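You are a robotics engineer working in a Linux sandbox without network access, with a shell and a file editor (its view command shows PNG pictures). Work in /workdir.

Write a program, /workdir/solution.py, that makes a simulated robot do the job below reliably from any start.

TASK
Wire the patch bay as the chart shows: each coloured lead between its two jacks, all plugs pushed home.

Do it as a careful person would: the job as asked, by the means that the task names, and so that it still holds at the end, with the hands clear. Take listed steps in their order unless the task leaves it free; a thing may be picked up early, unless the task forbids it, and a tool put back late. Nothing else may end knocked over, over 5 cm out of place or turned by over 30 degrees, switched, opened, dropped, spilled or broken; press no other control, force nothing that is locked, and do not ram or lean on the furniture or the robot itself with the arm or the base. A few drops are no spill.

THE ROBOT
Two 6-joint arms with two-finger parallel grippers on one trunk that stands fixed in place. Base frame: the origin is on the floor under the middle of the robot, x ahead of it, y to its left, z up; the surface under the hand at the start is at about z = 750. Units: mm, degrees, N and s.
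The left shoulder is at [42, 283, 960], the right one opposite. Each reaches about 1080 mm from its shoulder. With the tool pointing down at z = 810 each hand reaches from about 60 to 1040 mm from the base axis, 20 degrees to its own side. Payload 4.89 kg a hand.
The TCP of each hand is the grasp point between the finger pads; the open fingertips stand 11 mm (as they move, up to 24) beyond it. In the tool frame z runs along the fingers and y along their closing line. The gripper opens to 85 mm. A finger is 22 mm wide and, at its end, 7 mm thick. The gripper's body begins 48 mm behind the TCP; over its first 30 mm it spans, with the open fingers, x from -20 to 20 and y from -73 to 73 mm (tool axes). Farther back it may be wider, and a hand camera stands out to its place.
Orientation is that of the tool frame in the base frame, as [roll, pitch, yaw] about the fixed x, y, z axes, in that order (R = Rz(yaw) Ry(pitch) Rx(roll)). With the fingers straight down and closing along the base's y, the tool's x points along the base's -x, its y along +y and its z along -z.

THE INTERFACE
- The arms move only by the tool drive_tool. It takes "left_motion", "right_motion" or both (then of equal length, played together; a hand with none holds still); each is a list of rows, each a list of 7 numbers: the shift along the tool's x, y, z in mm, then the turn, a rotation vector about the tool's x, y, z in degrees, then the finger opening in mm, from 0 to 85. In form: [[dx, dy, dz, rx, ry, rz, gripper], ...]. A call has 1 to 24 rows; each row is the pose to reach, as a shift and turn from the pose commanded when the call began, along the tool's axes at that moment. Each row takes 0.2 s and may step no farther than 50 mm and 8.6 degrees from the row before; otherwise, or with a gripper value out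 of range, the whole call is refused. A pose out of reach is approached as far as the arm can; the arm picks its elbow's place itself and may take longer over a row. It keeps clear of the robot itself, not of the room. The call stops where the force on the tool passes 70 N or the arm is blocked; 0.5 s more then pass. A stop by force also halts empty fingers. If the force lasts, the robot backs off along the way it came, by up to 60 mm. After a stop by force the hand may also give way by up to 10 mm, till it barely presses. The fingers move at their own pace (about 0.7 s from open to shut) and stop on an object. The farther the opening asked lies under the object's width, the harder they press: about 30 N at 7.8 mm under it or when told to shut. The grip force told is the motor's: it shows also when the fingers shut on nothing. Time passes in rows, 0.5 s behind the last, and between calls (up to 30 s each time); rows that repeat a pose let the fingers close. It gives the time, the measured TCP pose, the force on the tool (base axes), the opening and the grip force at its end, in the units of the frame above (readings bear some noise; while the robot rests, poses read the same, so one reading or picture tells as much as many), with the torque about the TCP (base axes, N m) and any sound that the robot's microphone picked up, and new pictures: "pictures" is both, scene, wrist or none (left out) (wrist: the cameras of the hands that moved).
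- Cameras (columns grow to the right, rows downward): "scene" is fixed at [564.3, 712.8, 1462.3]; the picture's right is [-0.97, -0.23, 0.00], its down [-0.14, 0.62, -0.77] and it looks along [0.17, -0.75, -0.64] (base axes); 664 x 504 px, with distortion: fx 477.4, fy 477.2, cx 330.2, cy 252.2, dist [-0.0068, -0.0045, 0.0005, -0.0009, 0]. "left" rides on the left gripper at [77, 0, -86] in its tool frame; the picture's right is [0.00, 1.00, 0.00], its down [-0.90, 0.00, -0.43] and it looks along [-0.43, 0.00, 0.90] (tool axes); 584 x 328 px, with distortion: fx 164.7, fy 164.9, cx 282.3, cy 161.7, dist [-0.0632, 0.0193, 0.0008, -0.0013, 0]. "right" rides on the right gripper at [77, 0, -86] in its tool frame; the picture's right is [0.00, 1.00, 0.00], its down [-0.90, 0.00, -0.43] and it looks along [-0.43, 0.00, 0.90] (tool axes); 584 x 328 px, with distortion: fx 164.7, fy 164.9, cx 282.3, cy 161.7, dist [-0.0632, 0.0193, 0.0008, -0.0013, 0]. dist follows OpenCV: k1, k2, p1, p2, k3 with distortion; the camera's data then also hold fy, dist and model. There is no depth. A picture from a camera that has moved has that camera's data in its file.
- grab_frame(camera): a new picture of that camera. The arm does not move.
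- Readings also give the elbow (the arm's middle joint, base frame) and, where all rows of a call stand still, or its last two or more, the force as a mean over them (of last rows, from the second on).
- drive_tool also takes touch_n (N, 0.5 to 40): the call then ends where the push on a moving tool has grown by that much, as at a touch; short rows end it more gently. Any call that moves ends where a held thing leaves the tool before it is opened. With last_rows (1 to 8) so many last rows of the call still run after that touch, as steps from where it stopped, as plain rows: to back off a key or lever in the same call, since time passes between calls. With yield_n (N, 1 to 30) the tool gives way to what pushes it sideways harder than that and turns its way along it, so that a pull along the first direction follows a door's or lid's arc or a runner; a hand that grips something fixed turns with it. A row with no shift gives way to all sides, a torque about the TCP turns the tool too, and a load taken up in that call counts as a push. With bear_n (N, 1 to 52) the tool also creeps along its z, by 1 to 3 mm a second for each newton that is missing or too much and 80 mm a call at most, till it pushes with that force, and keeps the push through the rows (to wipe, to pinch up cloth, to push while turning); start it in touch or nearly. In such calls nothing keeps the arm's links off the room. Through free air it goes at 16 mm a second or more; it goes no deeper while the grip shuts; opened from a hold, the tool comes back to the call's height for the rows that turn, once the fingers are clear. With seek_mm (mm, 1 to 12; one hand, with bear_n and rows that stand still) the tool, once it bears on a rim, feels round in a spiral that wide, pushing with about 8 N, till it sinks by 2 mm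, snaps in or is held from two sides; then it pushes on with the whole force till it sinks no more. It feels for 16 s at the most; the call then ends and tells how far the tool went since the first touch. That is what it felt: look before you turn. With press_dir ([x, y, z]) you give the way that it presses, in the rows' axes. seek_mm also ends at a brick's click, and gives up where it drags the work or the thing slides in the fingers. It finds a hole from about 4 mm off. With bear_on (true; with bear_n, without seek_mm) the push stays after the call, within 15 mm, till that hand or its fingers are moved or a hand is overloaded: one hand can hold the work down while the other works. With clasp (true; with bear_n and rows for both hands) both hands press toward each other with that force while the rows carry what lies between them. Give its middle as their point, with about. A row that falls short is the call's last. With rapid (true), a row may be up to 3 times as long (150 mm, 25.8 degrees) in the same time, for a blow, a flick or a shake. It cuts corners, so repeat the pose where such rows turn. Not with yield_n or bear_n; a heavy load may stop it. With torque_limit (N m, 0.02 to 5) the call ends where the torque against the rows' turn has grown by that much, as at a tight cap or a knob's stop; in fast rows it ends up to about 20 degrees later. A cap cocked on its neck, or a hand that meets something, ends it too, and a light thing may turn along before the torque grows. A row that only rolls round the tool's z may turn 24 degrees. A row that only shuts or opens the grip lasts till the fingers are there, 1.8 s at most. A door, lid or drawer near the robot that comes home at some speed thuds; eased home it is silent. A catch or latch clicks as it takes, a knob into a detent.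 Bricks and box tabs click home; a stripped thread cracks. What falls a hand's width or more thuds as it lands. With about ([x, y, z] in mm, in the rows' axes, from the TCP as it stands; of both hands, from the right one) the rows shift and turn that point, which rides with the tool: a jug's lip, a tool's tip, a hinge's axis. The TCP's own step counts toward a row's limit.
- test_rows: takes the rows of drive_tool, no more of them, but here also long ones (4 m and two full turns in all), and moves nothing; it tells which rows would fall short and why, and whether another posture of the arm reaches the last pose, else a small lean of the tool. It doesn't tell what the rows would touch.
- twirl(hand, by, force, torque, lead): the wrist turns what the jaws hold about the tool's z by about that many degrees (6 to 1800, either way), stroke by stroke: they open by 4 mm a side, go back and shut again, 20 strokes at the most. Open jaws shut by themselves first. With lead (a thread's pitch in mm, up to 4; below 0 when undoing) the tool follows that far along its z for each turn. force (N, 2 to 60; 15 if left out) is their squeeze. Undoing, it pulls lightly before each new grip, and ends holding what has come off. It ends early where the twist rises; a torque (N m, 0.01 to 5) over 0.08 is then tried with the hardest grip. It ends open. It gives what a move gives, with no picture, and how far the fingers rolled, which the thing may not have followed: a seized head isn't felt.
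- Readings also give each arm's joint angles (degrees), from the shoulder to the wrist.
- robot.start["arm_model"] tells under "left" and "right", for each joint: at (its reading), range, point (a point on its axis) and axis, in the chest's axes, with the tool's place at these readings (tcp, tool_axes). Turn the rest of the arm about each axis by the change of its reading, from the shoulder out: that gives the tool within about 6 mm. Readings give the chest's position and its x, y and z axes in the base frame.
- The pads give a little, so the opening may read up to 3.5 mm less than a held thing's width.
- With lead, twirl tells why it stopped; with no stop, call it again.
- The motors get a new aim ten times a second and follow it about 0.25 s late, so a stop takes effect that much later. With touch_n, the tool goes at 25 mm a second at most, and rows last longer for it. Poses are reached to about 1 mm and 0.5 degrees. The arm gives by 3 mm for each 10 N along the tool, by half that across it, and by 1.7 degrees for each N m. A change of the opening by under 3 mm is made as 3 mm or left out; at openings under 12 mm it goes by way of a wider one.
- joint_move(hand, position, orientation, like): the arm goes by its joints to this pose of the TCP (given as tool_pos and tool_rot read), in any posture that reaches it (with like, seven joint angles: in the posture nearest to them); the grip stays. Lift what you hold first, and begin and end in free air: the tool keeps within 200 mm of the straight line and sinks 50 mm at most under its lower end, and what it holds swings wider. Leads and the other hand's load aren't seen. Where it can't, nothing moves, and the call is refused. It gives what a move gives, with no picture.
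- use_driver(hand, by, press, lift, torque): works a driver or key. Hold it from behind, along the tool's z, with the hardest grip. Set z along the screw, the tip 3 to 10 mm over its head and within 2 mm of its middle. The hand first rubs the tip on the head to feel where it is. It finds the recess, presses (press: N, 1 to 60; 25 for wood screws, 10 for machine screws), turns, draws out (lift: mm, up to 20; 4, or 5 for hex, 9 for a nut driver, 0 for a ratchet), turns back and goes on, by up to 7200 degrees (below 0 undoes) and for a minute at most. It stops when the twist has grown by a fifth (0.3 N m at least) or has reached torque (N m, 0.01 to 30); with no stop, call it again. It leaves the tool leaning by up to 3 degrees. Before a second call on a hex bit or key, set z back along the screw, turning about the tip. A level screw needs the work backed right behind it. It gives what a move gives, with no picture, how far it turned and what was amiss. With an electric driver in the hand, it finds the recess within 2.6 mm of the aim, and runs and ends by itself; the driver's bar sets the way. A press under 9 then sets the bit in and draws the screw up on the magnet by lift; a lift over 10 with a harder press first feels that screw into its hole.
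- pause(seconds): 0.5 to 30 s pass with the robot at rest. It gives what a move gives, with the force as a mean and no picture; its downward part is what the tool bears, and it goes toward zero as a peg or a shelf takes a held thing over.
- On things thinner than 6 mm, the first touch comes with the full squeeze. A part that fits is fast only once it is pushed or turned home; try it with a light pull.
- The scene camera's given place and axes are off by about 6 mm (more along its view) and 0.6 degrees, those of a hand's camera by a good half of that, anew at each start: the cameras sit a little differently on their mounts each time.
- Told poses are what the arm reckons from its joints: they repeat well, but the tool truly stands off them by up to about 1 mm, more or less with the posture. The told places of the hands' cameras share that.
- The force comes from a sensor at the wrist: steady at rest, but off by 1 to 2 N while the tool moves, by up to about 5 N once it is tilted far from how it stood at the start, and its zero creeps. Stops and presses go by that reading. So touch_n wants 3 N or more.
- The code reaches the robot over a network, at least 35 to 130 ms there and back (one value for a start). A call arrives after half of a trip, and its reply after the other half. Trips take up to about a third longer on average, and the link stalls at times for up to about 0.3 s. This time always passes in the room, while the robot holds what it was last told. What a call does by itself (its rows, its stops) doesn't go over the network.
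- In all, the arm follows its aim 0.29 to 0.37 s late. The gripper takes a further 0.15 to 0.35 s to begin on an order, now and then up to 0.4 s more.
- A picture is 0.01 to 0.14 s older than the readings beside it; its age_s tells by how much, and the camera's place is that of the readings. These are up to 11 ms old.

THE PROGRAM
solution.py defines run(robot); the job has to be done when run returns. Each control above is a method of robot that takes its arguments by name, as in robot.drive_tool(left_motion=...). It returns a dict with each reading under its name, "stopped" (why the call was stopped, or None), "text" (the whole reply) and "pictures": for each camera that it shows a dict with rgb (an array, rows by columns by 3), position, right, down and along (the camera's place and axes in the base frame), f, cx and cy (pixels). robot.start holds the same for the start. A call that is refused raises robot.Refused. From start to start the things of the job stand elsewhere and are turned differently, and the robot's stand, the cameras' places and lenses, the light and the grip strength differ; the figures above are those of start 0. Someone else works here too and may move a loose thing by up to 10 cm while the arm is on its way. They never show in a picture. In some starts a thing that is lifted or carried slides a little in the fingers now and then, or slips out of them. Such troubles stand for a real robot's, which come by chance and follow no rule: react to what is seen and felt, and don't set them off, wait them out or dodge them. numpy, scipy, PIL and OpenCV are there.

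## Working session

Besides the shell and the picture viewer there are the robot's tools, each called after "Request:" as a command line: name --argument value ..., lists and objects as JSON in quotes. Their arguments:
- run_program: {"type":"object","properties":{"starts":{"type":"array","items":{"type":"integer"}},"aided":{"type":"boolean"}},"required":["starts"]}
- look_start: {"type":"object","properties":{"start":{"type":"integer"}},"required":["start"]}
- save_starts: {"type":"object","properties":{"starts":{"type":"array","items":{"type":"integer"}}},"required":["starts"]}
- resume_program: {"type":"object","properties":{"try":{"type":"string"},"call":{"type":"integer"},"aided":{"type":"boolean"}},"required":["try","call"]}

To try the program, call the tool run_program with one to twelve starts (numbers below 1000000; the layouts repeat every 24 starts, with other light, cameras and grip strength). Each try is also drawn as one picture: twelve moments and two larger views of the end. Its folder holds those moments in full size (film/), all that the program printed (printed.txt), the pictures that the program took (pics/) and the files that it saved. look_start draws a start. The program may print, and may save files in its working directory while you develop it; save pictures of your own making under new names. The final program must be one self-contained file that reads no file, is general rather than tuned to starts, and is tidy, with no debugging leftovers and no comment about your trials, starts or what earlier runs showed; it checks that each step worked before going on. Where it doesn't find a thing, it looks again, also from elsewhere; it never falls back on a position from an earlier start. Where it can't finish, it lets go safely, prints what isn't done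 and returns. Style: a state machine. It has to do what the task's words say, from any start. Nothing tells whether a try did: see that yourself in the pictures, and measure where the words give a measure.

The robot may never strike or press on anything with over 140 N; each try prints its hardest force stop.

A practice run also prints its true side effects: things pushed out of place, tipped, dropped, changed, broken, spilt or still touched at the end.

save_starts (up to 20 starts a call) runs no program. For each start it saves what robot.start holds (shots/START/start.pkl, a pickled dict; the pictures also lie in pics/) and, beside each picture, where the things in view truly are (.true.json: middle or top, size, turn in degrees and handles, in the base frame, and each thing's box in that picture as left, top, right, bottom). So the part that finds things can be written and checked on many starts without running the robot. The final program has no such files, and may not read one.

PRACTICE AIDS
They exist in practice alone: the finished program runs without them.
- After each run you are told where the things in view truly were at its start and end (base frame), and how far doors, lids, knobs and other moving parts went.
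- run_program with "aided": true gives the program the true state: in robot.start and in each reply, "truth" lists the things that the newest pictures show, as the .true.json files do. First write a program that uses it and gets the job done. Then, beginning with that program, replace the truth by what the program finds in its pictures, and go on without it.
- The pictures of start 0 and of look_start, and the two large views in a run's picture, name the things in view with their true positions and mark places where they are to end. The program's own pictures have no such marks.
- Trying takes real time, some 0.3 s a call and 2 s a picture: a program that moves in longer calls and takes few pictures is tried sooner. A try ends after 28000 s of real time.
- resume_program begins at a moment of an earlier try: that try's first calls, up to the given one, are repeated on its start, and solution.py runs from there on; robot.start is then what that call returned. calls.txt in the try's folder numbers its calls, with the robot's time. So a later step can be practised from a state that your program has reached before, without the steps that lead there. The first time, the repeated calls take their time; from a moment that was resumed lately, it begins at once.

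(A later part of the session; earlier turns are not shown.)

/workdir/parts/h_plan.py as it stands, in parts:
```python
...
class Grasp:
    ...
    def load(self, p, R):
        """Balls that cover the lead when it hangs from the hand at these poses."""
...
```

```bash
cd /workdir && cat parts/k_job.py
```

```text
# -------------------------------------------------------------------- the job

class Job:
    """The state machine. Each state does one step, checks it and returns the next state."""
    SETBACKS_A_ROUND, ROUNDS, MOVES_A_LEAD = 8, 2, 3

    def __init__(self, robot):
        self.work = Work(robot)
        self.space, self.arms = self.work.space, self.work.arms
        self.wiring = {}
        self.colour = self.options = self.jack = self.lean = None
        self.grasp = self.hold = self.carried = None
        self.views, self.fumbles = [], 0
        self.setbacks, self.moves, self.misses = collections.Counter(), collections.Counter(), collections.Counter()
        self.leans, self.standing = collections.defaultdict(list), set()
        self.searched, self.urgent, self.inspections = set(), [], 0

    def run(self):
        state = self.survey
        while state is not None:
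            note("STATE", getattr(state, "func", state).__name__, self.colour)  #D
            try:
                state = state()
            except Exception as setback:
                note("SETBACK", setback if isinstance(setback, Setback) else "BUG " + _tb.format_exc())  #D
                self.setbacks[self.colour] += 1
                if self.setbacks[self.colour] >= 2 * self.ROUNDS * self.SETBACKS_A_ROUND:
                    state = self.finish
                else:
                    state = self.shake_off if isinstance(setback, Snag) and self.grasp is None else self.recover

    def open_jacks(self, colour):
        return [jack for jack in self.wiring[colour] if jack not in self.space.seated]

    def unstarted(self):
        return [colour for colour in self.wiring if not self.space.jacks_of(colour)]

    # .................................................................. survey

    def survey(self):
        """Finds the bay and the chart, and reads the chart twice alike."""
        readings = []
        for view in self.work.sweep():
            self.work.find_fixtures(view)
            reading = self.space.chart and self.space.chart.read(view)
            if reading and reading in readings and self.space.bay:
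                self.wiring = reading
                note(reading)  #D
                return self.calibrate
            readings.append(reading)
        raise Setback("the bay or the chart could not be made out")

    def calibrate(self):
        """Calibrates each hand's camera that can see the bay."""
        done = []
        for arm in 2 * self.arms[::-1]:
            if arm not in done:
                self.work.find_fixtures(self.work.overview())
                try:  #D
                    self.work.calibrate(arm); done.append(arm)  #D
                except Setback as e: note("   not calibrated", arm.name, e)  #D
                continue  #D
                with contextlib.suppress(Setback):
                    self.work.calibrate(arm)
                    done.append(arm)
        if not done:
            self.wiring = {}
            raise Setback("the bay could not be looked at")
        self.work.align_scene(self.work.overview())
        return self.choose_lead

    def turn(self, colour):
        """The back row is filled first, from left to right; then the loose plugs are taken from right to left."""
        column = min(self.wiring[colour])[1]
        order = (1, -column) if colour in self.standing else (0, column)
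        return self.setbacks[colour] // self.SETBACKS_A_ROUND, colour not in self.urgent[-1:], order

    def doubted(self):
        return [colour for colour, plug in self.space.loose.items() if not plug.score and colour not in self.searched]

    def choose_lead(self):
        space = self.space
        view = self.work.overview()
        moved = self.work.find_fixtures(view)
        self.work.sense_leads([view], self.unstarted())
        if moved:
            views = self.work.view_bay(3)
            self.work.locate_bay(views)
            self.work.track_bay(views)
            self.work.align_scene(view)
            self.searched.clear()
        self.work.sense_standing([view], self.searched)
        waiting = [colour for colour in self.wiring if self.open_jacks(colour) and self.turn(colour)[0] < self.ROUNDS]
        if not waiting or any(arm.heard("pop") for arm in self.arms):
            return self.inspect
        if self.doubted():
            self.colour = self.doubted()[-1]
            return self.check_second
        self.colour = colour = min(waiting, key=self.turn)
        self.options = Options(space, colour, min(self.wiring[colour]), self.leans[colour])
        if not space.jacks_of(colour):
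            return self.find_lead
        if self.misses[colour] >= 3:
            return self.unplug
        return self.take_second if colour in self.standing else self.accept_second

    # ..................................................... a lead on the table

    def study(self, colour):
        """Looks at a lead on the table, and at its neighbours, from three sides."""
        self.views = []
        near = Outlook((170.0, 210.0, 270.0), (42.0, 56.0, 70.0, 84.0))
        for outlook in (Outlook((230.0, 280.0, 340.0), (58.0, 70.0, 84.0)), near, near):
            lead = self.space.lying[colour]
            self.views.append(self.work.look_at(lead.beads[:, :3], outlook, self.views))
            self.work.sense_leads(self.views, self.unstarted(), lead.middle)
            if colour not in self.space.lying:
                raise Setback(f"the {colour} lead is not where it was")

    def find_lead(self):
        space, colour, sweep = self.space, self.colour, self.work.sweep()
        while colour not in space.lying and (view := next(sweep, None)):
            self.work.sense_leads([view], self.unstarted())
        if colour in space.lying and space.lying[colour].middle[2] < PANEL_Z - 10.0:
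            self.study(colour)
        else:
            self.views = self.work.sense_fallen(colour)
        if colour not in space.lying:
            raise Setback(f"the {colour} lead is nowhere to be seen")
        if space.under_chart(colour):
            raise Setback(f"the {colour} lead is caught under the chart")
        return self.plan_lead

    def plan_lead(self):
        """Wires the lead from where it lies, unless it had better be laid elsewhere first."""
        space, colour, options = self.space, self.colour, self.options
        lead, plans = space.lying[colour], [(BLOCKED, None)]
        for arm, plug in itertools.product(self.arms, lead.plugs):
            clutter = space.clutter(colour).plus([beside(lead.beads, plug.centre, plug.axis, TIP, 60.0)])
            plans += [(grasp.cost + options.best(arm, grasp.slant, grasp.side)[0], grasp)
                      for grasp in wiring_grasps(space, arm, plug, lead.rest(plug), clutter)]
        cost, grasp = min(plans, key=lambda plan: plan[0])
        note("  direct", round(cost, 1), "least", round(options.least(), 1), len(lead.plugs), "plugs", grasp and (grasp.arm.name, grasp.slant, round(grasp.cost, 1), round(grasp.side), options.best(grasp.arm, grasp.slant, grasp.side)))  #D
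        if grasp is None or cost > options.least() + 7.0 and self.moves[colour] < self.MOVES_A_LEAD:
            move_cost, *move = plan_move(space, colour, options)
            note("  move", round(move_cost, 1))  #D
            if move_cost < cost and move_cost < BLOCKED and self.moves[colour] < 3 * self.MOVES_A_LEAD:
                return functools.partial(self.move_lead, colour, *move)
        return functools.partial(self.take_first, grasp) if grasp else self.clear_neighbour

    def clear_neighbour(self):
        """Lays the lead that is most in the way somewhere else."""
        tree = cKDTree(self.space.lying[self.colour].beads[:, :3])
        nearness = {colour: np.sum(tree.query(lead.beads[:, :3])[0] < 45.0) for colour, lead in self.space.lying.items()}
        for colour in sorted(nearness, key=nearness.get, reverse=True):
            if colour != self.colour and nearness[colour] and self.moves[colour] < 2 * self.MOVES_A_LEAD:
                self.study(colour)
                cost, *move = plan_move(self.space, colour)
                if cost < BLOCKED:
                    return functools.partial(self.move_lead, colour, *move)
        raise Setback("the lead cannot be taken hold of")

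    def pinch(self, grasp, colour):
        """Goes in, with a last look on the way, and shuts the fingers."""
        arm, (p, R) = grasp.arm, grasp.pose()
        self.work.go(arm, backed_off(p, R), R)
        arm.grip(grasp.opening)
        view = self.work.look(arm)
        if grasp.plug:
            lying = grasp.plug.centre[2] < LYING_Z + 0.1
            plug = refine_plug([view, *self.views], colour, grasp.plug, lying, 2.0) if self.views else grasp.plug
            (fit,), (shown,) = outline_fit(view, colour, plug.centre[None], plug.axis[None], 2.5, lying)
            note("   last look", (plug.centre - grasp.plug.centre).round(1), round(angle_between(plug.axis, grasp.plug.axis), 1), round(fit, 2), round(shown, 2), "|", against(plug, view, colour))  #D
            if self.views and shown > 0.5 and fit < 0.2 * shown or np.linalg.norm(plug.centre - grasp.plug.centre) > 7.0:
                raise Setback("the plug is not where it was")
            grasp = grasp.onto(plug)
            p, R = grasp.pose()
        elif view.sample(grasp.centre + 3.0 * sphere(20), view.mask(colour)).max() < 0.5:
            raise Setback("the cord is not where it was")
        self.grasp = grasp
        arm.tether = arm.p
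        if grasp.centre[2] > PANEL_Z - 10.0 or self.space.jacks_of(colour):
            self.searched.clear()
        arm.creep([backed_off(p, R, share) for share in (0.85, 0.65, 0.45, 0.3, 0.15, 0.0)], [R] * 6, 8.0)
        arm.settle(p, R)
        arm.grip(SHUT)
        note("   width", arm.width, arm.reply[arm.name + "_grasp_force"], (arm.p - p).round(1), arm.force.round(1))  #D
        low, high = (10.0, 16.0) if grasp.plug else (1.2, 7.0)
        if not low < arm.width < high:
            raise Setback(f"the fingers stopped at {arm.width:.0f} mm")
        self.hold = Hold(grasp.slant, grasp.depth)

    def pick_up(self, grasp, colour):
        self.pinch(grasp, colour)
        self.carried = colour
        del self.space.lying[colour]
        grasp.arm.line(grasp.arm.p + 30.0 * UP, step=8.0)

    def lay_down(self, bend, way):
        grasp, arm = self.grasp, self.grasp.arm
        places, axes = grasp.laying(bend, way, 20)
        self.work.go(arm, places[0], axes[0], grasp.load)
        self.work.look(arm)  #D
        arm.move(places[1:-1], axes[1:-1])
        arm.follow(*straight(arm.p, arm.R, places[-1], axes[-1], 4.0), touch_n=6.0)
        self.space.lying[self.carried] = Lead(beads(laid_out(bend, way), CORD_R))
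        self.let_go(OPEN)

    def let_go(self, opening):
        arm = self.grasp.arm
        self.grasp = self.hold = self.carried = None
        self.fumbles = 0
        arm.grip(opening)
        arm.feel_along(*straight(arm.p, arm.R, backed_off(arm.p, arm.R), arm.R, 7.0))

    def move_lead(self, colour, grasp, bend, way):
        note("  grasp", colour, grasp.arm.name, "plug" if grasp.plug else f"cord {grasp.length:.0f}", grasp.slant, grasp.mirrored, round(grasp.cost, 1), grasp.centre.round(), "to", bend.round(), round(bearing(way)))  #D
        self.moves[colour] += 1
        self.pick_up(grasp, colour)
        self.lay_down(bend, way)
        return self.find_lead

    def take_first(self, grasp):
        self.pick_up(grasp, self.colour)
        return self.bring_first

    def bring_first(self):
        """Turns the held plug upright in front of the bay, sees how the lead hangs, and lowers it to its jack.

        If the second plug hangs hidden against the held one, it is first set down beside the jack."""
        grasp, arm, bay = self.grasp, self.grasp.arm, self.space.bay
        self.jack, lean = min(self.wiring[self.colour]), self.options.best(arm, grasp.slant, grasp.side)[1]
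        shifts = np.array(list(itertools.product((-70.0, 0.0, 70.0, 140.0), (-90.0, -130.0, -180.0, -240.0), (180.0, 210.0, 240.0))))
        p, R = self.hold.upright(bay.jack(self.jack) + shifts @ bay.axes.T, lean)
        cost = self.space.cost(arm, p, R, arm.span, self.space.clutter(strict=True), 16.0, grasp.load)
        self.work.go(arm, p[np.argmin(cost + np.linalg.norm(shifts, axis=1) / 300)], R, grasp.load)
        arm.wait(1.0)
        held = self.hold.plug(arm)
        view = self.work.look(arm)
        note("   in hand", against(held, view, self.colour))  #D
        loose = hanging_plug(view, self.colour, held)
        if loose is None and self.setbacks[self.colour] < 2:
            raise Setback("the lead does not hang freely")
        rest = grasp.pose()[1] @ arm.R.T @ flat(loose.centre - held.centre) if loose else np.cross(grasp.inward, grasp.axis)
        self.grasp = grasp = dataclasses.replace(grasp, rest=rest)
        cost, self.lean = self.options.best(arm, grasp.slant, grasp.side)
        note("   side", round(grasp.side), round(cost, 1), self.jack, wrap(self.lean - bay.yaw).round())  #D
        if cost > self.options.least() + 20.0:
            raise Setback("the lead hangs the wrong way round")
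        above = bay.jack(self.jack) + (0.0 if loose else HANG_GAP * heading(self.lean + grasp.side + 15.0))
        self.work.go(arm, *self.hold.upright(above + HOVER * UP, self.lean), grasp.load)
        arm.wait(1.0)
        self.work.track_bay([self.work.look(arm)])
        arm.tether = arm.p
        self.searched.clear()
        arm.creep(*straight(arm.p, arm.R, *self.hold.upright(above + SKIM * UP, self.lean), 5.0), 9.0)
        return self.seat_plug

    # ........................................................ plugs on the bay

    def seat_plug(self):
        arm, space, colour = self.grasp.arm, self.space, self.colour
        arm.creep(*straight(arm.p, arm.R, *self.hold.upright(space.bay.jack(self.jack) + SKIM * UP, self.lean), 5.0), 9.0)
        view = self.work.look(arm)
        note("   in hand", against(self.hold.plug(arm), view, colour))  #D
        self.work.track_bay([view])
        Seating(arm, self.hold, space.bay.jack(self.jack), self.lean).run()
        self.note_seated(self.jack, colour)
        if self.open_jacks(colour):
            space.loose[colour] = Plug(space.bay.jack(self.jack) + HANG_GAP * heading(self.lean + self.grasp.side) + TIP * UP, -UP, 0.0)
            self.leans[colour].append(self.lean)
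        self.let_go(NARROW)
        self.work.look(arm)  #D
        return self.choose_lead

    def note_seated(self, jack, colour):
        self.space.seated[jack], self.space.sags[colour] = colour, Sag()
        self.space.loose.pop(colour, None)
        self.misses[colour] = 0
        self.urgent = [other for other in self.urgent if other != colour]

    def locate_second(self):
        """Finds the loose plug of a lead whose other plug is home, and sees what has become of its neighbours."""
        space, colour = self.space, self.colour
        self.searched.add(colour)
        self.views = []
        while len(self.views) < 6:
            anchor, plug = space.ends(colour)
            ahead = (plug.centre - anchor.centre) @ space.bay.axes[:, 1] < 10.0 and len(self.views) < 4
            outlook = Outlook((125.0, 150.0, 180.0, 220.0, 280.0) if plug.score else (200.0, 240.0, 290.0), (36.0, 46.0, 56.0, 66.0),
                              50.0, 27.0, -space.bay.axes[:, 1] if ahead else None, anchor.centre)
            self.views.append(self.work.look_at(plug.at(np.array([-24.0, 0.0, 24.0])), outlook, self.views))
            self.work.track_bay(self.views)
            found = loose_plugs(self.views, colour, space.bay, anchor) if len(self.views) > 1 else []
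            if found:
                note("     ", against(found[0], self.views[-1], colour))  #D
                steady = np.linalg.norm(found[0].centre - plug.centre) < 3.0 and angle_between(found[0].axis, plug.axis) < 10.0
                space.loose[colour] = found[0]
                if steady and len(self.views) > 2 and found[0].score > 0.5:
                    self.work.sense_standing(self.views, self.searched)
                    show(self.views, space)  #D
                    return
        show(self.views, space)  #D
        self.misses[colour] += 1
        space.loose[colour].score = 0.0
        raise Setback("the loose plug was not found")

    def check_second(self):
        """Looks for a loose plug that has just been set down, or that no longer shows where it stood."""
        self.locate_second()
        if out_of_the_way(self.space, self.colour):
            self.standing.add(self.colour)
        return self.choose_lead

    def accept_second(self):
        """A loose plug may wait for its turn if it is out of the way; if not, the lead is set down afresh."""
        if not self.space.loose[self.colour].score:
            self.locate_second()
        if not out_of_the_way(self.space, self.colour) and len(self.leans[self.colour]) < 3:
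            return self.unplug
        self.standing.add(self.colour)
        return self.choose_lead

    def take_second(self):
        """Takes the loose plug and skims it to its jack, unless a neighbour had better go first."""
        space, colour = self.space, self.colour
        self.locate_second()
        if self.doubted():
            return self.choose_lead
        self.jack = self.open_jacks(colour)[0]
        cost, grasp, tips, leans = plan_second(space, colour, self.jack)
        note("  second plan", round(cost, 1), *(grasp and (grasp.arm.name, grasp.slant, round(grasp.cost, 1), grasp.opening, "leans", wrap(leans - space.bay.yaw).round().astype(int).tolist(), ((tips - space.bay.jack(space.jacks_of(colour)[0])) @ space.bay.axes)[:, :2].round().astype(int).tolist()) or ()))  #D
        for other in space.loose if cost > 14.0 else ():
            near = np.linalg.norm(space.ends(other)[0].centre - space.ends(colour)[0].centre) < 3.5 * PITCH
            if near and other != colour and other not in self.urgent and other in self.standing:
                later = plan_second(space.wired(other, self.open_jacks(other)[0]), colour, self.jack)[0]
                note("  after", other, round(later, 1))  #D
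                if later < cost - 8.0 and plan_second(space, other, self.open_jacks(other)[0])[0] < cost - 4.0:
                    self.urgent = [*(lead for lead in self.urgent if lead != colour), colour, other]
                    return self.choose_lead
        if cost > 70.0:
            self.misses[colour] += 2
            raise Setback("the loose plug cannot be brought to its jack")
        self.pinch(grasp, colour)
        arm, self.lean, space.sags[colour] = grasp.arm, leans[-1], Sag()
        space.loose[colour] = Plug(self.grasp.centre, self.grasp.axis, 0.0)
        arm.line(arm.p + lift_for(self.grasp.plug), step=5.0)
        arm.forget("pop")
        places, axes = self.hold.upright(tips, leans)
        poses = [straight(*a, *b, 8.0, 5.0) for a, b in itertools.pairwise([(arm.p, arm.R), *zip(places, axes)])]
        self.misses[colour] += 1
        arm.feel_along(*map(np.concatenate, zip(*poses)), undo=True)
        return self.seat_plug

    def unplug(self):
        """Draws the seated plug out again, so that the loose one hangs free and can be set down afresh."""
        space, colour = self.space, self.colour
        jack, lean = space.jacks_of(colour)[0], self.leans[colour][-1]
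        plug, clutter = seated_plug(space.bay, jack), space.clutter(colour)
        self.misses[colour] = 0
        self.leans[colour].append(lean)
        rest = flat(space.loose[colour].centre - plug.centre)
        grasps = [grasp for arm in self.arms for grasp in wiring_grasps(space, arm, plug, rest, clutter)]
        if not grasps:
            raise Setback("the seated plug cannot be taken hold of")
        grasp = min(grasps, key=lambda g: g.cost + angle_between(-g.inward, heading(lean)) / 10 + self.options.best(g.arm, g.slant, g.side)[0])
        self.views = []
        self.pinch(grasp, colour)
        arm = grasp.arm
        arm.line(arm.p + (SHAFT + SKIM) * UP, step=3.0)
        note("   pulled", arm.force.round(1), arm.width)  #D
        arm.forget("pop")
        if arm.width < 10.0:
            raise Setback("the plug did not come out")
        del space.seated[jack], space.loose[colour]
        self.standing.discard(colour)
        self.carried = colour
        arm.line(arm.p + HOVER * UP)
        return self.bring_first

    # ................................................................ the end

    def put_back(self):
        """Lays the carried lead in the clear; if that fails again and again, it is lowered where it is."""
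        arm = self.grasp.arm
        self.fumbles += 1
        if self.fumbles > 3:
            self.carried = None
            arm.follow(*straight(arm.p, arm.R, arm.p - (arm.p[2] - TABLE_Z - 30.0) * UP, arm.R, 5.0), touch_n=5.0)
            return
        tip = self.hold.plug(arm).at(TIP)
        if self.space.bay.box().distance(tip) < HOVER - 10.0 and tip[2] > PANEL_Z - SHAFT:
            arm.line(arm.p + (PANEL_Z + HOVER - tip[2]) * UP, step=8.0)
        options = self.options if self.carried == self.colour and self.fumbles == 1 else None
        cost, bend, way = Places(self.space, self.carried, options).choose(self.grasp)
        if cost >= BLOCKED:
            raise Setback("there is no place to lay the lead")
        self.lay_down(bend, way)

    def shake_off(self):
        """Frees the fingers of a cord: they open wide and, the next time, turn; where there is no room, the hand steps aside."""
        arm = next(arm for arm in self.arms if arm.tether is not None)
        R = arm.R @ spin(UP * 50.0 * (-1) ** sum(self.setbacks.values()) * (arm.opening == WIDE))
        if self.space.cost(arm, arm.p, R, WIDE, self.space.clutter()) < BLOCKED:
            arm.grip(WIDE)
            arm.follow(*straight(arm.p, arm.R, arm.p, R), touch_n=TUG_N)
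        else:
            aside = arm.p + 25.0 * unit(self.space.chance.normal(size=3) + UP)
            arm.follow(*straight(arm.p, arm.R, aside, arm.R, 5.0), touch_n=TUG_N)
        return self.choose_lead

    def recover(self):
        """Puts down what the hand holds and draws back, so that the lead can be looked at afresh."""
        if self.carried and self.grasp.arm.width > 1.2:
            self.put_back()
        if self.grasp is not None:
            if self.colour in self.space.loose and self.grasp.arm.width > 10.0 and self.hold:
                held = self.hold.plug(self.grasp.arm)
                self.space.loose[self.colour] = Plug(held.centre, held.axis, 0.0)
            self.let_go(OPEN)
        if self.wiring:
            return self.choose_lead
        return self.survey if self.setbacks[None] < 3 else self.finish

    def inspect(self):
        """Sees that each plug stands in its jack. One that does not show there is taken up again, as is the least clear after a pop."""
        space, popped = self.space, sum(arm.forget("pop") for arm in self.arms)
        self.inspections += not popped
        if self.inspections > 2:
            return self.finish
        scores = self.work.judge_seated()
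        for rank, jack in enumerate(sorted(scores, key=scores.get)):
            if scores[jack] < (0.5 if rank < popped else 0.15):
                colour = space.seated.pop(jack)
                space.loose.pop(colour, None)
                self.standing.discard(colour)
                if space.jacks_of(colour):
                    space.loose[colour] = Plug(space.bay.jack(jack) + TIP * UP, -UP, 0.0)
                    self.standing.add(colour)
                self.searched.clear()
        return self.choose_lead if any(self.open_jacks(colour) for colour in self.wiring) else self.finish

    def finish(self):
        for arm in self.arms:
            try:
                self.work.park(arm)
            except Setback as setback:
                print(f"The {arm.name} arm is not drawn back: {setback}")
        if not self.wiring:
            print("Not done: the bay or the chart could not be made out, so no lead is wired.")
        for colour in self.wiring:
            for row, column in self.open_jacks(colour):
                print(f"Not done: the {colour} plug in {('OUT', 'IN')[row]} jack {column + 1}.")
        return None


def run(robot):
    watch(robot)  #D
    Job(robot).run()
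```

```bash
cd /workdir && cat parts/i_seat.py parts/j_work.py
```

```text
# ------------------------------------------------------- pushing a plug home

class Seating:
    """Feels a held plug into a jack and pushes it until it snaps home."""
    FOUND, PAST_MOUTH, TOO_DEEP = 4.0, 13.0, SHAFT + 4.0
    FEEL_N, ENTER_N, HOME_N = 6.0, 13.0, 38.0
    PECKS = [(0, 0), (1, 0), (1, 180), (1, 60), (1, 240), (1, 120), (1, 300), (2, 0), (2, 180),
             (1.73, 30), (1.73, 210), (1.73, 150), (1.73, 330), (1.73, 90), (1.73, 270)]

    def __init__(self, arm, hold, mouth, lean):
        self.arm, self.hold, self.mouth, self.lean = arm, hold, mouth, lean
        self.zero = arm.force

    @property
    def depth(self):
        return self.mouth[2] - self.hold.plug(self.arm).at(TIP)[2]

    @property
    def force(self):
        return self.arm.force - self.zero

    @property
    def home(self):
        return self.arm.heard("snap")

    def step(self, shift, turn=np.zeros(3)):
        """A small move; it turns the plug about the jack's mouth."""
        shift = shift + (spin(turn) - np.eye(3)) @ (self.arm.p - self.mouth + 3.0 * UP)
        stopped = self.arm.drive([self.arm.row(shift, turn)] * 2)
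        note("      seat", ((self.hold.plug(self.arm).at(TIP) - self.mouth) @ frame(UP, heading(self.lean))).round(1), "F", (self.force @ frame(UP, heading(self.lean))).round(1), turn.round(1) if turn.any() else "")  #D
        if stopped and not self.home:
            raise Setback(stopped)

    def press(self, push, steps=14):
        """Goes down, giving way sideways, until the plug stalls under the given push."""
        for _ in range(steps):
            if self.home or self.depth > self.TOO_DEEP:
                return
            before = self.depth
            self.step(0.15 * flat(self.force) - UP * np.clip(0.3 * (push - self.force[2]), -2.0, 3.0))
            if self.force[2] > 0.75 * push and self.depth - before < 0.35 and np.linalg.norm(flat(self.force)) < 2.5:
                return

    def relax(self):
        self.step(self.force * [0.15, 0.15, 0.25])

    def peck(self, ring, way, reach):
        """Comes down on a spot near the mouth, from so far above the panel, until the tip touches."""
        p, R = self.hold.upright(self.mouth + 3.4 * ring * heading(self.lean + way) + reach * UP, self.lean)
        self.arm.line(p, R, step=10.0)
        self.arm.settle(p, R)
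        self.step(np.zeros(3))
        self.zero = self.arm.force
        self.arm.follow(*straight(p, R, p - (2 * reach + 6.0) * UP, R, 2.0), touch_n=4.5)
        self.press(self.FEEL_N, 4)
        note("     peck", ring, way, round(self.depth, 1))  #D

    def find_mouth(self):
        """A first touch beside the jack tells how far the plug truly stands out of the fingers."""
        self.peck(2.8, 90, SKIM)
        self.hold.centre -= self.depth * self.hold.axis
        for ring, way in self.PECKS:
            self.step(UP * (3.0 + self.depth + 0.3 * self.force[2]))
            self.peck(ring, way, 4.0)
            if self.depth > self.FOUND:
                return
        raise Setback("the plug does not find its jack")

    def straighten(self):
        """Tilts a plug that wedges in the mouth, one way after the other, for as long as that lets it in deeper."""
        ways = collections.deque(heading(self.lean + np.array([90.0, -90.0, 0.0, 180.0])))
        best, best_tilt, tilt, misses = self.depth, np.zeros(3), np.zeros(3), 0
        while best < self.PAST_MOUTH and not self.home:
            if misses == len(ways) or np.linalg.norm(best_tilt) > 14.0:
                raise Setback("the plug wedges in its jack")
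            trial = best_tilt + ways[0] * np.clip(11.0 / max(best - 6.0, 1.0), 1.5, 3.5)
            self.step(UP * (self.depth - 4.5 + 0.3 * self.force[2]))
            self.step(np.zeros(3), trial - tilt)
            tilt = trial
            self.press(self.ENTER_N)
            if self.depth > best + 0.3:
                best, best_tilt, misses = self.depth, tilt, 0
            else:
                ways.rotate(-1)
                misses += 1

    def run(self):
        self.arm.forget("snap")
        try:
            self.find_mouth()
            self.press(self.ENTER_N)
            self.straighten()
            self.press(self.HOME_N, 16)
        finally:
            self.relax()
        if not self.home:
            raise Setback("the plug did not snap home")


# ---------------------------------------------------------- moving and looking

class Work:
    """The moves and the looks that the job's steps are made of."""

    def __init__(self, robot):
        self.robot = robot
        pictures = robot.start["pictures"]
        self.arms = [Arm(robot, name) for name in ("left", "right")]
        self.scene = Camera("scene", pictures["scene"])
        views = [View(self.scene, pictures["scene"])] + [View(arm.camera, pictures[arm.name], arm.width) for arm in self.arms]
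        self.space = Space(self.arms, Table(views))

    def travel(self, arm, p, R, load=None):
        """A hand that has been among the cords feels its way until it is out of their reach."""
        route = Route(self.space, arm, p, R, load)
        places, axes = route.poses(0.55 if load or route.daring or arm.tether is not None else 1.0)
        if route.daring:
            arm.tether = arm.p
            arm.feel_along(places, axes)
            places, axes, arm.tether = places[:0], axes[:0], None
        elif arm.tether is not None:
            near = np.sum(np.maximum.accumulate(np.linalg.norm(places - arm.tether, axis=1)) < CORD_LENGTH + 70.0)
            arm.feel_along(places[:near], axes[:near])
            places, axes, arm.tether = places[near:], axes[near:], None
        arm.move(places, axes)

    def go(self, arm, p, R, load=None):
        """Takes one arm through free air, with the other out of its way."""
        for other in self.arms:
            if other is not arm:
                self.park(other)
        self.travel(arm, p, R, load)

    def park(self, arm):
        if not arm.parked:
            self.travel(arm, *self.space.rest_pose(arm))
            arm.grip(OPEN)
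            arm.stand_by()
            arm.parked = True

    def overview(self):
        """A view from the scene camera with both arms drawn back."""
        for arm in sorted(self.arms, key=lambda arm: arm.p[2]):
            self.park(arm)
        return self.look()

    def look(self, arm=None):
        """A new view from a hand's camera, or from the scene camera."""
        camera = arm.camera if arm else self.scene
        reply = self.robot.grab_frame(camera=camera.name)
        view = self.space.mark(View(camera, reply["pictures"][camera.name], arm.width if arm else None), arm)
        dump(view, reply, arm, self.space)  #D
        return view

    def look_at(self, points, outlook, taken=(), arms=None):
        """A view of the points unlike those taken, by the same arm as they, or else by the arm that is best placed."""
        arms = arms or [arm for arm in self.arms if not taken or arm.camera is taken[0].camera]
        plans = [(*self.space.viewpoint(arm, points, outlook, taken), arm) for arm in arms]
        cost, p, R, arm = min(plans, key=lambda plan: plan[0] + 1.5 * plan[3].parked)
        note("   look_at", arm.name, [round(plan[0], 1) for plan in plans], p.round())  #D
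        if cost >= BLOCKED:
            raise Setback("there is no place to look from")
        self.go(arm, p, R)
        arm.grip(OPEN)
        return self.look(arm)

    def sweep(self):
        """Views of the whole table: from the scene camera, then from the hands, one stretch after the other."""
        table = self.space.table
        yield self.overview()
        yield self.look()
        for side in np.linspace(table.left - 170, table.right + 170, 5):
            for depth in (table.front + 130, table.front + 400):
                patch = plane_grid(table.point(depth, side), table.axes, (110, 140), 70.0).reshape(-1, 3)
                with contextlib.suppress(Setback):
                    yield self.look_at(patch, Outlook((300.0, 380.0, 460.0), (40.0, 55.0, 70.0)))

    def find_fixtures(self, view):
        """Takes the chart and the bay from a wide view; tells whether the bay is new or has been moved."""
        space, table = self.space, self.space.table
        middle, square = (table.left + table.right) / 2, bearing(table.axes[:, 0]) - 90.0
        chart, strength = search_chart(view, table.point(table.front + 400, middle), 360, square + np.arange(-44.0, 45.0, 2.0))
        note("   fixtures: chart", chart.foot.round(), round(chart.yaw, 1), round(strength, 3))  #D
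        if strength > 0.5:
            space.chart = chart
        bay, strength = search_bay([view], table.point(table.front + 280, middle), 320, square + np.arange(-44.0, 45.0), space.seated)
        before = search_bay([view], space.bay.centre, 4.0, [space.bay.yaw], space.seated)[1] if space.bay else 0.0
        note("   fixtures: bay", bay.centre.round(), round(bay.yaw, 1), round(strength, 3), round(before, 3))  #D
        moved = strength > max(0.025, 1.08 * before) and (space.bay is None or np.abs(bay.jacks() - space.bay.jacks()).max() > 6.0)
        if moved:
            space.bay = bay
        space.mark(view, next((arm for arm in self.arms if arm.camera is view.camera), None))
        return moved

    def view_bay(self, count, arms=None):
        views = []
        for _ in range(count):
            views.append(self.look_at(self.space.bay.jacks(), Outlook((170.0, 210.0, 260.0, 320.0), (52.0, 66.0, 80.0)), views, arms))
        return views

    def locate_bay(self, views, shifts=(0.0,)):
        """Finds the bay near its place in a hand's views, and which of the shifts of the camera along its view fits best."""
        space, camera, matches = self.space, views[0].camera, []
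        for mount in camera.mount + np.outer(shifts, np.eye(6)[2]):
            camera.mount = mount
            matches.append((*search_bay(views, space.bay.centre, 56.0, space.bay.yaw + np.arange(-4.0, 4.1, 0.5), space.seated, 1.0, 4.0), mount))
        bay, strength, camera.mount = max(matches, key=lambda match: match[1])
        note("   locate", (bay.centre - space.bay.centre).round(1), round(bay.yaw - space.bay.yaw, 1), camera.mount[2].round(1), round(strength, 3))  #D
        if strength < 0.03:
            raise Setback("the bay is not where it seemed to be")
        space.bay = bay

    def calibrate(self, arm):
        """Learns from views of the jacks how this arm's camera sits."""
        space, views = self.space, self.view_bay(5, [arm])
        arm.camera.mount = np.zeros(6)
        self.locate_bay(views, (0.0, -6.0, 6.0, -12.0, 12.0))
        for least in (16, 30, 45):
            sightings = [sighting for view in views for sighting in sight_jacks(view, space.bay, 7.0, space.seated)]
            if len(sightings) < least:
                raise Setback("too few jacks show")
            space.bay = fit_bay(sightings, space.bay, arm.camera)
            note("   calibrate", arm.name, len(sightings), space.bay.centre.round(1), round(space.bay.yaw, 2), arm.camera.mount.round(2))  #D

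    def align_scene(self, view):
        """Corrects the scene camera's place by where its view shows the bay."""
        bay = self.space.bay
        seen, strength = search_bay([view], bay.centre, 24.0, [bay.yaw], self.space.seated, 1.0)
        if strength > 0.02:
            self.scene.mount[:3] += view.told_axes.T @ (bay.centre - seen.centre)
        note("   align", (bay.centre - seen.centre).round(1), round(strength, 3))  #D

    def track_bay(self, views):
        """Follows the bay, which is not fixed, by the jacks that the views show."""
        space = self.space
        sightings = [s for view in views for s in sight_jacks(view, space.bay, 6.0, space.seated)]
        if len(sightings) > 1:
            bay = fit_bay(sightings, space.bay)
            note("   bay", len(sightings), (bay.centre - space.bay.centre).round(1), round(bay.yaw - space.bay.yaw, 2))  #D
            space.bay = bay

    def sense_standing(self, views, sure):
        """Follows the leads on the bay. A loose plug that no longer shows at its place is doubted, unless it is sure."""
        space, close = self.space, len(views) > 2
        for colour, plug in space.loose.items():
            if plug.score and colour not in sure:
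                seen = refine_plug(views, colour, plug) if close else plug
                if close and seen.score > 0.5 and angle_between(seen.axis, plug.axis) < 25.0:
                    plug = seen
                missing = absence(views, colour, plug, 3.0 if close else 8.0)
                if close or missing > 0.15: note("   standing", colour, round(seen.score, 2), (seen.centre - space.loose[colour].centre).round(1), "absence", round(missing, 2), against(plug, views[-1], colour))  #D
                space.loose[colour] = Plug(plug.centre, plug.axis, plug.score * (missing < 0.2))
        for colour in set(space.seated.values()) if close else ():
            space.sags[colour] = space.sags.get(colour, Sag()).refit(views, colour, arch(*space.ends(colour)))

    def sense_fallen(self, colour):
        """Looks for the plugs of a lead that has fallen on the bay; gives the views taken."""
        space, views = self.space, self.view_bay(4)
        spots = plane_grid(space.bay.centre, space.bay.axes, BAY_HALF + 30.0, 4.5).reshape(-1, 1, 3) + UP * np.arange(-20.0, 60.0, 4.5)[:, None]
        plugs = find_plugs(views, colour, spots[space.bay.box().distance(spots) > 4.0], False)
        plugs = [plug for plug in plugs if plug.score > 0.55 and space.bay.sunk(plug.at(TIP)) < 6.0]
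        space.lying.pop(colour, None)
        if plugs:
            space.lying[colour] = Lead(NO_BEADS, plugs[:2])
        show(views, space)  #D
        return views

    def judge_seated(self):
        """How clearly each seated plug shows at its full depth, from 0 to 1."""
        space, scores = self.space, {}
        shifts = np.mgrid[-3:3.1:1.5, -3:3.1:1.5, -1.5:3.1:1.5].reshape(3, -1).T
        for _, jacks in itertools.groupby(sorted(space.seated, key=lambda jack: jack[1]), key=lambda jack: jack[1] // 3):
            plugs, views = {jack: seated_plug(space.bay, jack) for jack in jacks}, []
            for _ in range(4):
                views.append(self.look_at(np.array([plug.centre for plug in plugs.values()]),
                                          Outlook((140.0, 170.0, 210.0, 260.0), (36.0, 46.0, 56.0), 55.0, 27.0), views))
            for jack, plug in plugs.items():
                fits = [plug_scores([view], space.seated[jack], plug.centre + shifts, np.tile(plug.axis, (len(shifts), 1))) for view in views]
                scores[jack] = np.sort(fits, axis=0)[1:].mean(0).max()
        note("   judged", {jack: round(score, 2) for jack, score in scores.items()})  #D
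        return scores

    def sense_leads(self, views, colours, centre=None):
        """Updates the leads that lie on the table: all over it, or closely and with their plugs round a centre."""
        space, table = self.space, self.space.table
        close = centre is not None
        step = 1.5 if close else 3.0
        floor = (plane_grid(flat(centre) + UP * LYING_Z, table.axes, (240, 240), step) if close else
                 plane_grid(table.point(table.front + 290, (table.left + table.right) / 2, BARREL_R), table.axes,
                            (350, (table.left - table.right) / 2), step))
        outside = (table.margin(floor) < -15) | (floor @ table.axes[:, 0] > table.front + 630) | (space.bay.box().distance(floor) < 1)
        floor[outside] = np.nan
        for colour in sorted(colours, key=lambda c: c == "white"):
            cord = trace_lead(views, colour, table, floor, step)
            if colour == "white":
                for plug in (plug for other, lead in space.lying.items() if other != colour for plug in lead.plugs):
                    cord = cord[plug.distance(cord[:, :3]) > 6.0]
            plugs = lying_plugs(views, colour, cord) if close else []
            known = space.lying.pop(colour, None)
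            if known:
                shown = np.sum([view.sample(known.beads[:, :3], view.layer(colour, True))[:, 1] > 0.9 for view in views], axis=0)
                within = np.abs((known.beads[:, :3] - centre) @ table.axes).max(1) < 236 if close else True
                unseen = known.beads[~(within & (shown > 0))]
                if len(unseen) and len(cord):
                    gaps = cKDTree(cord[:, :2]).query(unseen[:, :2])[0]
                    if gaps.min() < 60:
                        unseen = unseen[gaps > 12]
                    elif len(cord) > 0.6 * len(unseen) and (plugs or not close):
                        unseen = NO_BEADS
                    else:
                        cord, plugs = NO_BEADS, []
                cord = np.concatenate([cord, unseen])
            if len(cord) > 5:
                space.lying[colour] = Lead(cord, plugs)
        show(views, space)  #D
```

View /workdir/runs/018_start12/film.png

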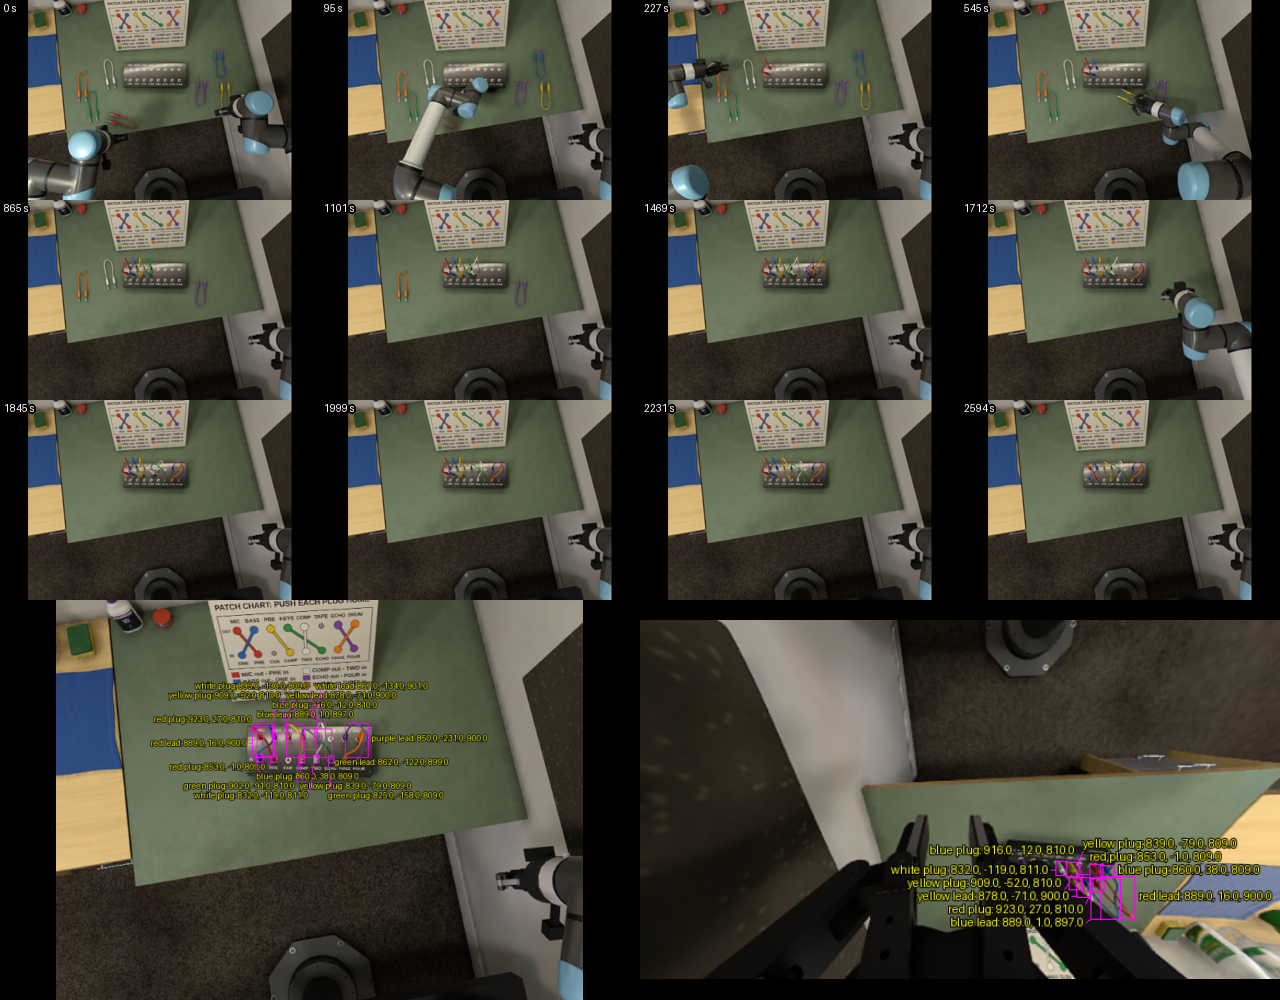

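```bash
cd /workdir && cat > tmp/d1.py <<'EOF'
import pickle,glob,sys,numpy as np
run=sys.argv[1]
for d in sorted(glob.glob(f'/workdir/runs/{run}_start*'),key=lambda d:int(d.split('start')[-1])):
    fs=sorted(glob.glob(d+'/d/[0-9]*.pkl'))
    hist={}
    for f in fs:
        D=pickle.load(open(f,'rb'))
        for t in D['truth'] or []:
            if t['name'].endswith('plug') and t['centre'][2]<814 and t['centre'][2]>805 and t['tilt']<10:
                k=(t['name'].split()[0],)
                key=next((q for q in hist if q[0]==k[0] and np.hypot(q[1]-t['centre'][0],q[2]-t['centre'][1])<15),None) or (k[0],t['centre'][0],t['centre'][1])
                hist.setdefault(key,[]).append((int(f[-7:-4]),t['centre'][2],t['tilt']))
    print(d.split('/')[-1],' '.join(f"{k[0][:2]}:{v[0][1]:.1f}>{v[-1][1]:.1f}" for k,v in hist.items()))
print(t)
EOF
python3 tmp/d1.py 018; grep -h judged runs/018_start*/log.txt | cut -c1-330
```

```text
018_start1 re:809.0>809.0 bl:810.0>810.0 ye:810.0>810.0 gr:810.0>810.0 gr:809.0>809.0 wh:809.0>809.0 wh:809.0>809.0 gr:810.0>810.0 bl:809.0>809.0 ye:809.0>809.0 re:810.0>810.0
018_start2 re:810.0>810.0 bl:810.0>810.0 ye:810.0>810.0 gr:810.0>810.0 wh:810.0>810.0 wh:809.0>809.0 gr:809.0>809.0 ye:809.0>809.0 re:809.0>809.0 bl:809.0>809.0
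018_start3 re:809.0>809.0 bl:809.0>809.0 ye:809.0>809.0 gr:809.0>809.0 wh:810.0>810.0 wh:809.0>809.0 gr:809.0>809.0 ye:809.0>809.0 bl:810.0>810.0 re:810.0>810.0
018_start4 re:809.0>809.0 bl:809.0>809.0 ye:810.0>810.0 gr:810.0>810.0 wh:809.0>809.0 wh:809.0>809.0 gr:809.0>809.0 ye:810.0>810.0 bl:809.0>809.0 re:810.0>810.0
018_start5 re:809.0>809.0 bl:812.0>812.0 bl:809.0>809.0 ye:810.0>810.0 gr:809.0>809.0 wh:810.0>810.0 wh:809.0>809.0 gr:809.0>809.0 ye:810.0>811.0 re:809.0>809.0 bl:810.0>810.0
018_start7 re:809.0>809.0 bl:809.0>809.0 ye:809.0>809.0 gr:809.0>809.0 wh:810.0>810.0 wh:809.0>809.0 gr:809.0>809.0 ye:810.0>810.0 bl:809.0>809.0 re:809.0>809.0
018_start8 re:810.0>810.0 bl:809.0>809.0 ye:810.0>810.0 gr:809.0>809.0 wh:809.0>809.0 wh:809.0>809.0 gr:809.0>809.0 ye:809.0>809.0 bl:809.0>809.0 re:809.0>809.0
018_start12 re:810.0>810.0 bl:810.0>810.0 ye:810.0>810.0 gr:810.0>810.0 wh:809.0>809.0 gr:809.0>809.0 wh:811.0>811.0 ye:809.0>809.0 bl:809.0>809.0 re:809.0>809.0
018_start19 re:809.0>809.0 bl:810.0>810.0 ye:809.0>809.0 gr:810.0>810.0 wh:810.0>810.0 wh:809.0>809.0 gr:809.0>809.0 ye:809.0>809.0 bl:809.0>809.0 re:809.0>809.0
018_start20 re:809.0>809.0 bl:811.0>811.0 bl:809.0>809.0 ye:809.0>809.0 gr:809.0>809.0 wh:809.0>809.0 wh:810.0>810.0 gr:809.0>809.0 ye:809.0>809.0 bl:809.0>809.0 re:810.0>810.0
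018_start22 re:809.0>809.0 bl:810.0>810.0 bl:810.0>810.0 ye:809.0>809.0 gr:809.0>809.0 wh:809.0>809.0 wh:809.0>809.0 gr:809.0>809.0 ye:809.0>809.0 bl:809.0>809.0 re:810.0>810.0
018_start23 re:809.0>809.0 bl:809.0>809.0 ye:810.0>810.0 gr:809.0>809.0 wh:809.0>809.0 wh:809.0>809.0 gr:809.0>809.0 bl:809.0>809.0 ye:809.0>809.0 re:809.0>809.0
{'name': 'purple lead', 'centre': [892.0, -116.0, 900.0], 'corners': [[917.0, -87.0, 844.0], [857.0, -132.0, 844.0], [867.0, -137.0, 911.0], [919.0, -97.0, 906.0]], 'top_z': 946.0}
[2291.0 c1025 p204]    judged {(0, 0): 0.81, (1, 0): 0.85, (0, 1): 0.75, (1, 1): 0.82, (0, 2): 0.78, (0, 3): 0.66, (1, 3): 0.78, (0, 4): 0.55, (1, 4): 0.59, (1, 5): 0.91, (0, 6): 0.8, (1, 6): 0.76, (0, 7): 0.86, (1, 7): 0.81}
[2588.1 c1218 p223]    judged {(0, 0): 0.81, (1, 0): 0.88, (0, 1): 0.78, (1, 1): 0.82, (0, 2): 0.6, (0, 3): 0.64, (1, 3): 0.76, (0, 4): 0.45, (1, 4): 0.68, (1, 5): 0.91, (0, 6): 0.63, (1, 6): 0.78, (0, 7): 0.84, (1, 7): 0.87}
[2467.8 c1143 p211]    judged {(0, 0): 0.81, (1, 0): 0.85, (0, 1): 0.86, (1, 1): 0.91, (0, 2): 0.8, (0, 3): 0.84, (1, 3): 0.76, (0, 4): 0.55, (1, 4): 0.57, (1, 5): 0.88, (0, 6): 0.74, (1, 6): 0.79, (0, 7): 0.64, (1, 7): 0.84}
[2352.7 c1090 p198]    judged {(0, 0): 0.74, (1, 0): 0.83, (0, 1): 0.78, (1, 1): 0.9, (0, 2): 0.59, (0, 3): 0.64, (1, 3): 0.79, (0, 4): 0.4, (1, 4): 0.65, (1, 5): 0.82, (0, 6): 0.62, (1, 6): 0.83, (0, 7): 0.78, (1, 7): 0.82}
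[2565.7 c1197 p244]    judged {(0, 0): 0.85, (1, 0): 0.8, (0, 1): 0.75, (1, 1): 0.8, (0, 2): 0.78, (0, 3): 0.63, (1, 3): 0.77, (0, 4): 0.5, (1, 4): 0.58, (1, 5): 0.83, (0, 6): 0.6, (1, 6): 0.79, (0, 7): 0.76, (1, 7): 0.87}
[2472.7 c1178 p216]    judged {(0, 0): 0.85, (1, 0): 0.8, (0, 1): 0.77, (1, 1): 0.77, (0, 2): 0.84, (0, 3): 0.78, (1, 3): 0.77, (0, 4): 0.53, (1, 4): 0.63, (1, 5): 0.81, (0, 6): 0.62, (1, 6): 0.79, (0, 7): 0.76, (1, 7): 0.78}
[2436.2 c1174 p209]    judged {(0, 0): 0.88, (1, 0): 0.84, (0, 1): 0.82, (1, 1): 0.84, (0, 2): 0.77, (0, 3): 0.67, (1, 3): 0.82, (0, 4): 0.46, (1, 4): 0.61, (1, 5): 0.93, (0, 6): 0.64, (1, 6): 0.82, (0, 7): 0.6, (1, 7): 0.88}
[2347.2 c1113 p201]    judged {(0, 0): 0.65, (1, 0): 0.81, (0, 1): 0.7, (1, 1): 0.76, (0, 2): 0.6, (0, 3): 0.63, (1, 3): 0.75, (0, 4): 0.43, (1, 4): 0.49, (1, 5): 0.81, (0, 6): 0.65, (1, 6): 0.71, (0, 7): 0.83, (1, 7): 0.76}
[2463.5 c1159 p222]    judged {(0, 0): 0.77, (1, 0): 0.86, (0, 1): 0.81, (1, 1): 0.91, (0, 2): 0.72, (0, 3): 0.58, (1, 3): 0.83, (0, 4): 0.45, (1, 4): 0.6, (1, 5): 0.84, (0, 6): 0.38, (1, 6): 0.8, (0, 7): 0.58, (1, 7): 0.82}
[2737.8 c1386 p223]    judged {(0, 0): 0.73, (1, 0): 0.87, (0, 1): 0.85, (1, 1): 0.87, (0, 2): 0.73, (0, 3): 0.77, (1, 3): 0.77, (0, 4): 0.56, (1, 4): 0.61, (1, 5): 0.9, (0, 6): 0.64, (1, 6): 0.82, (0, 7): 0.61, (1, 7): 0.84}
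[2718.8 c1313 p230]    judged {(0, 0): 0.73, (1, 0): 0.77, (0, 1): 0.8, (1, 1): 0.8, (0, 2): 0.6, (0, 3): 0.59, (1, 3): 0.64, (0, 4): 0.38, (1, 4): 0.61, (1, 5): 0.87, (0, 6): 0.61, (1, 6): 0.64, (0, 7): 0.75, (1, 7): 0.8}
[2278.3 c1082 p203]    judged {(0, 0): 0.55, (1, 0): 0.88, (0, 1): 0.77, (1, 1): 0.92, (0, 2): 0.82, (0, 3): 0.75, (1, 3): 0.86, (0, 4): 0.51, (1, 4): 0.69, (1, 5): 0.9, (0, 6): 0.75, (1, 6): 0.77, (0, 7): 0.86, (1, 7): 0.89}
```

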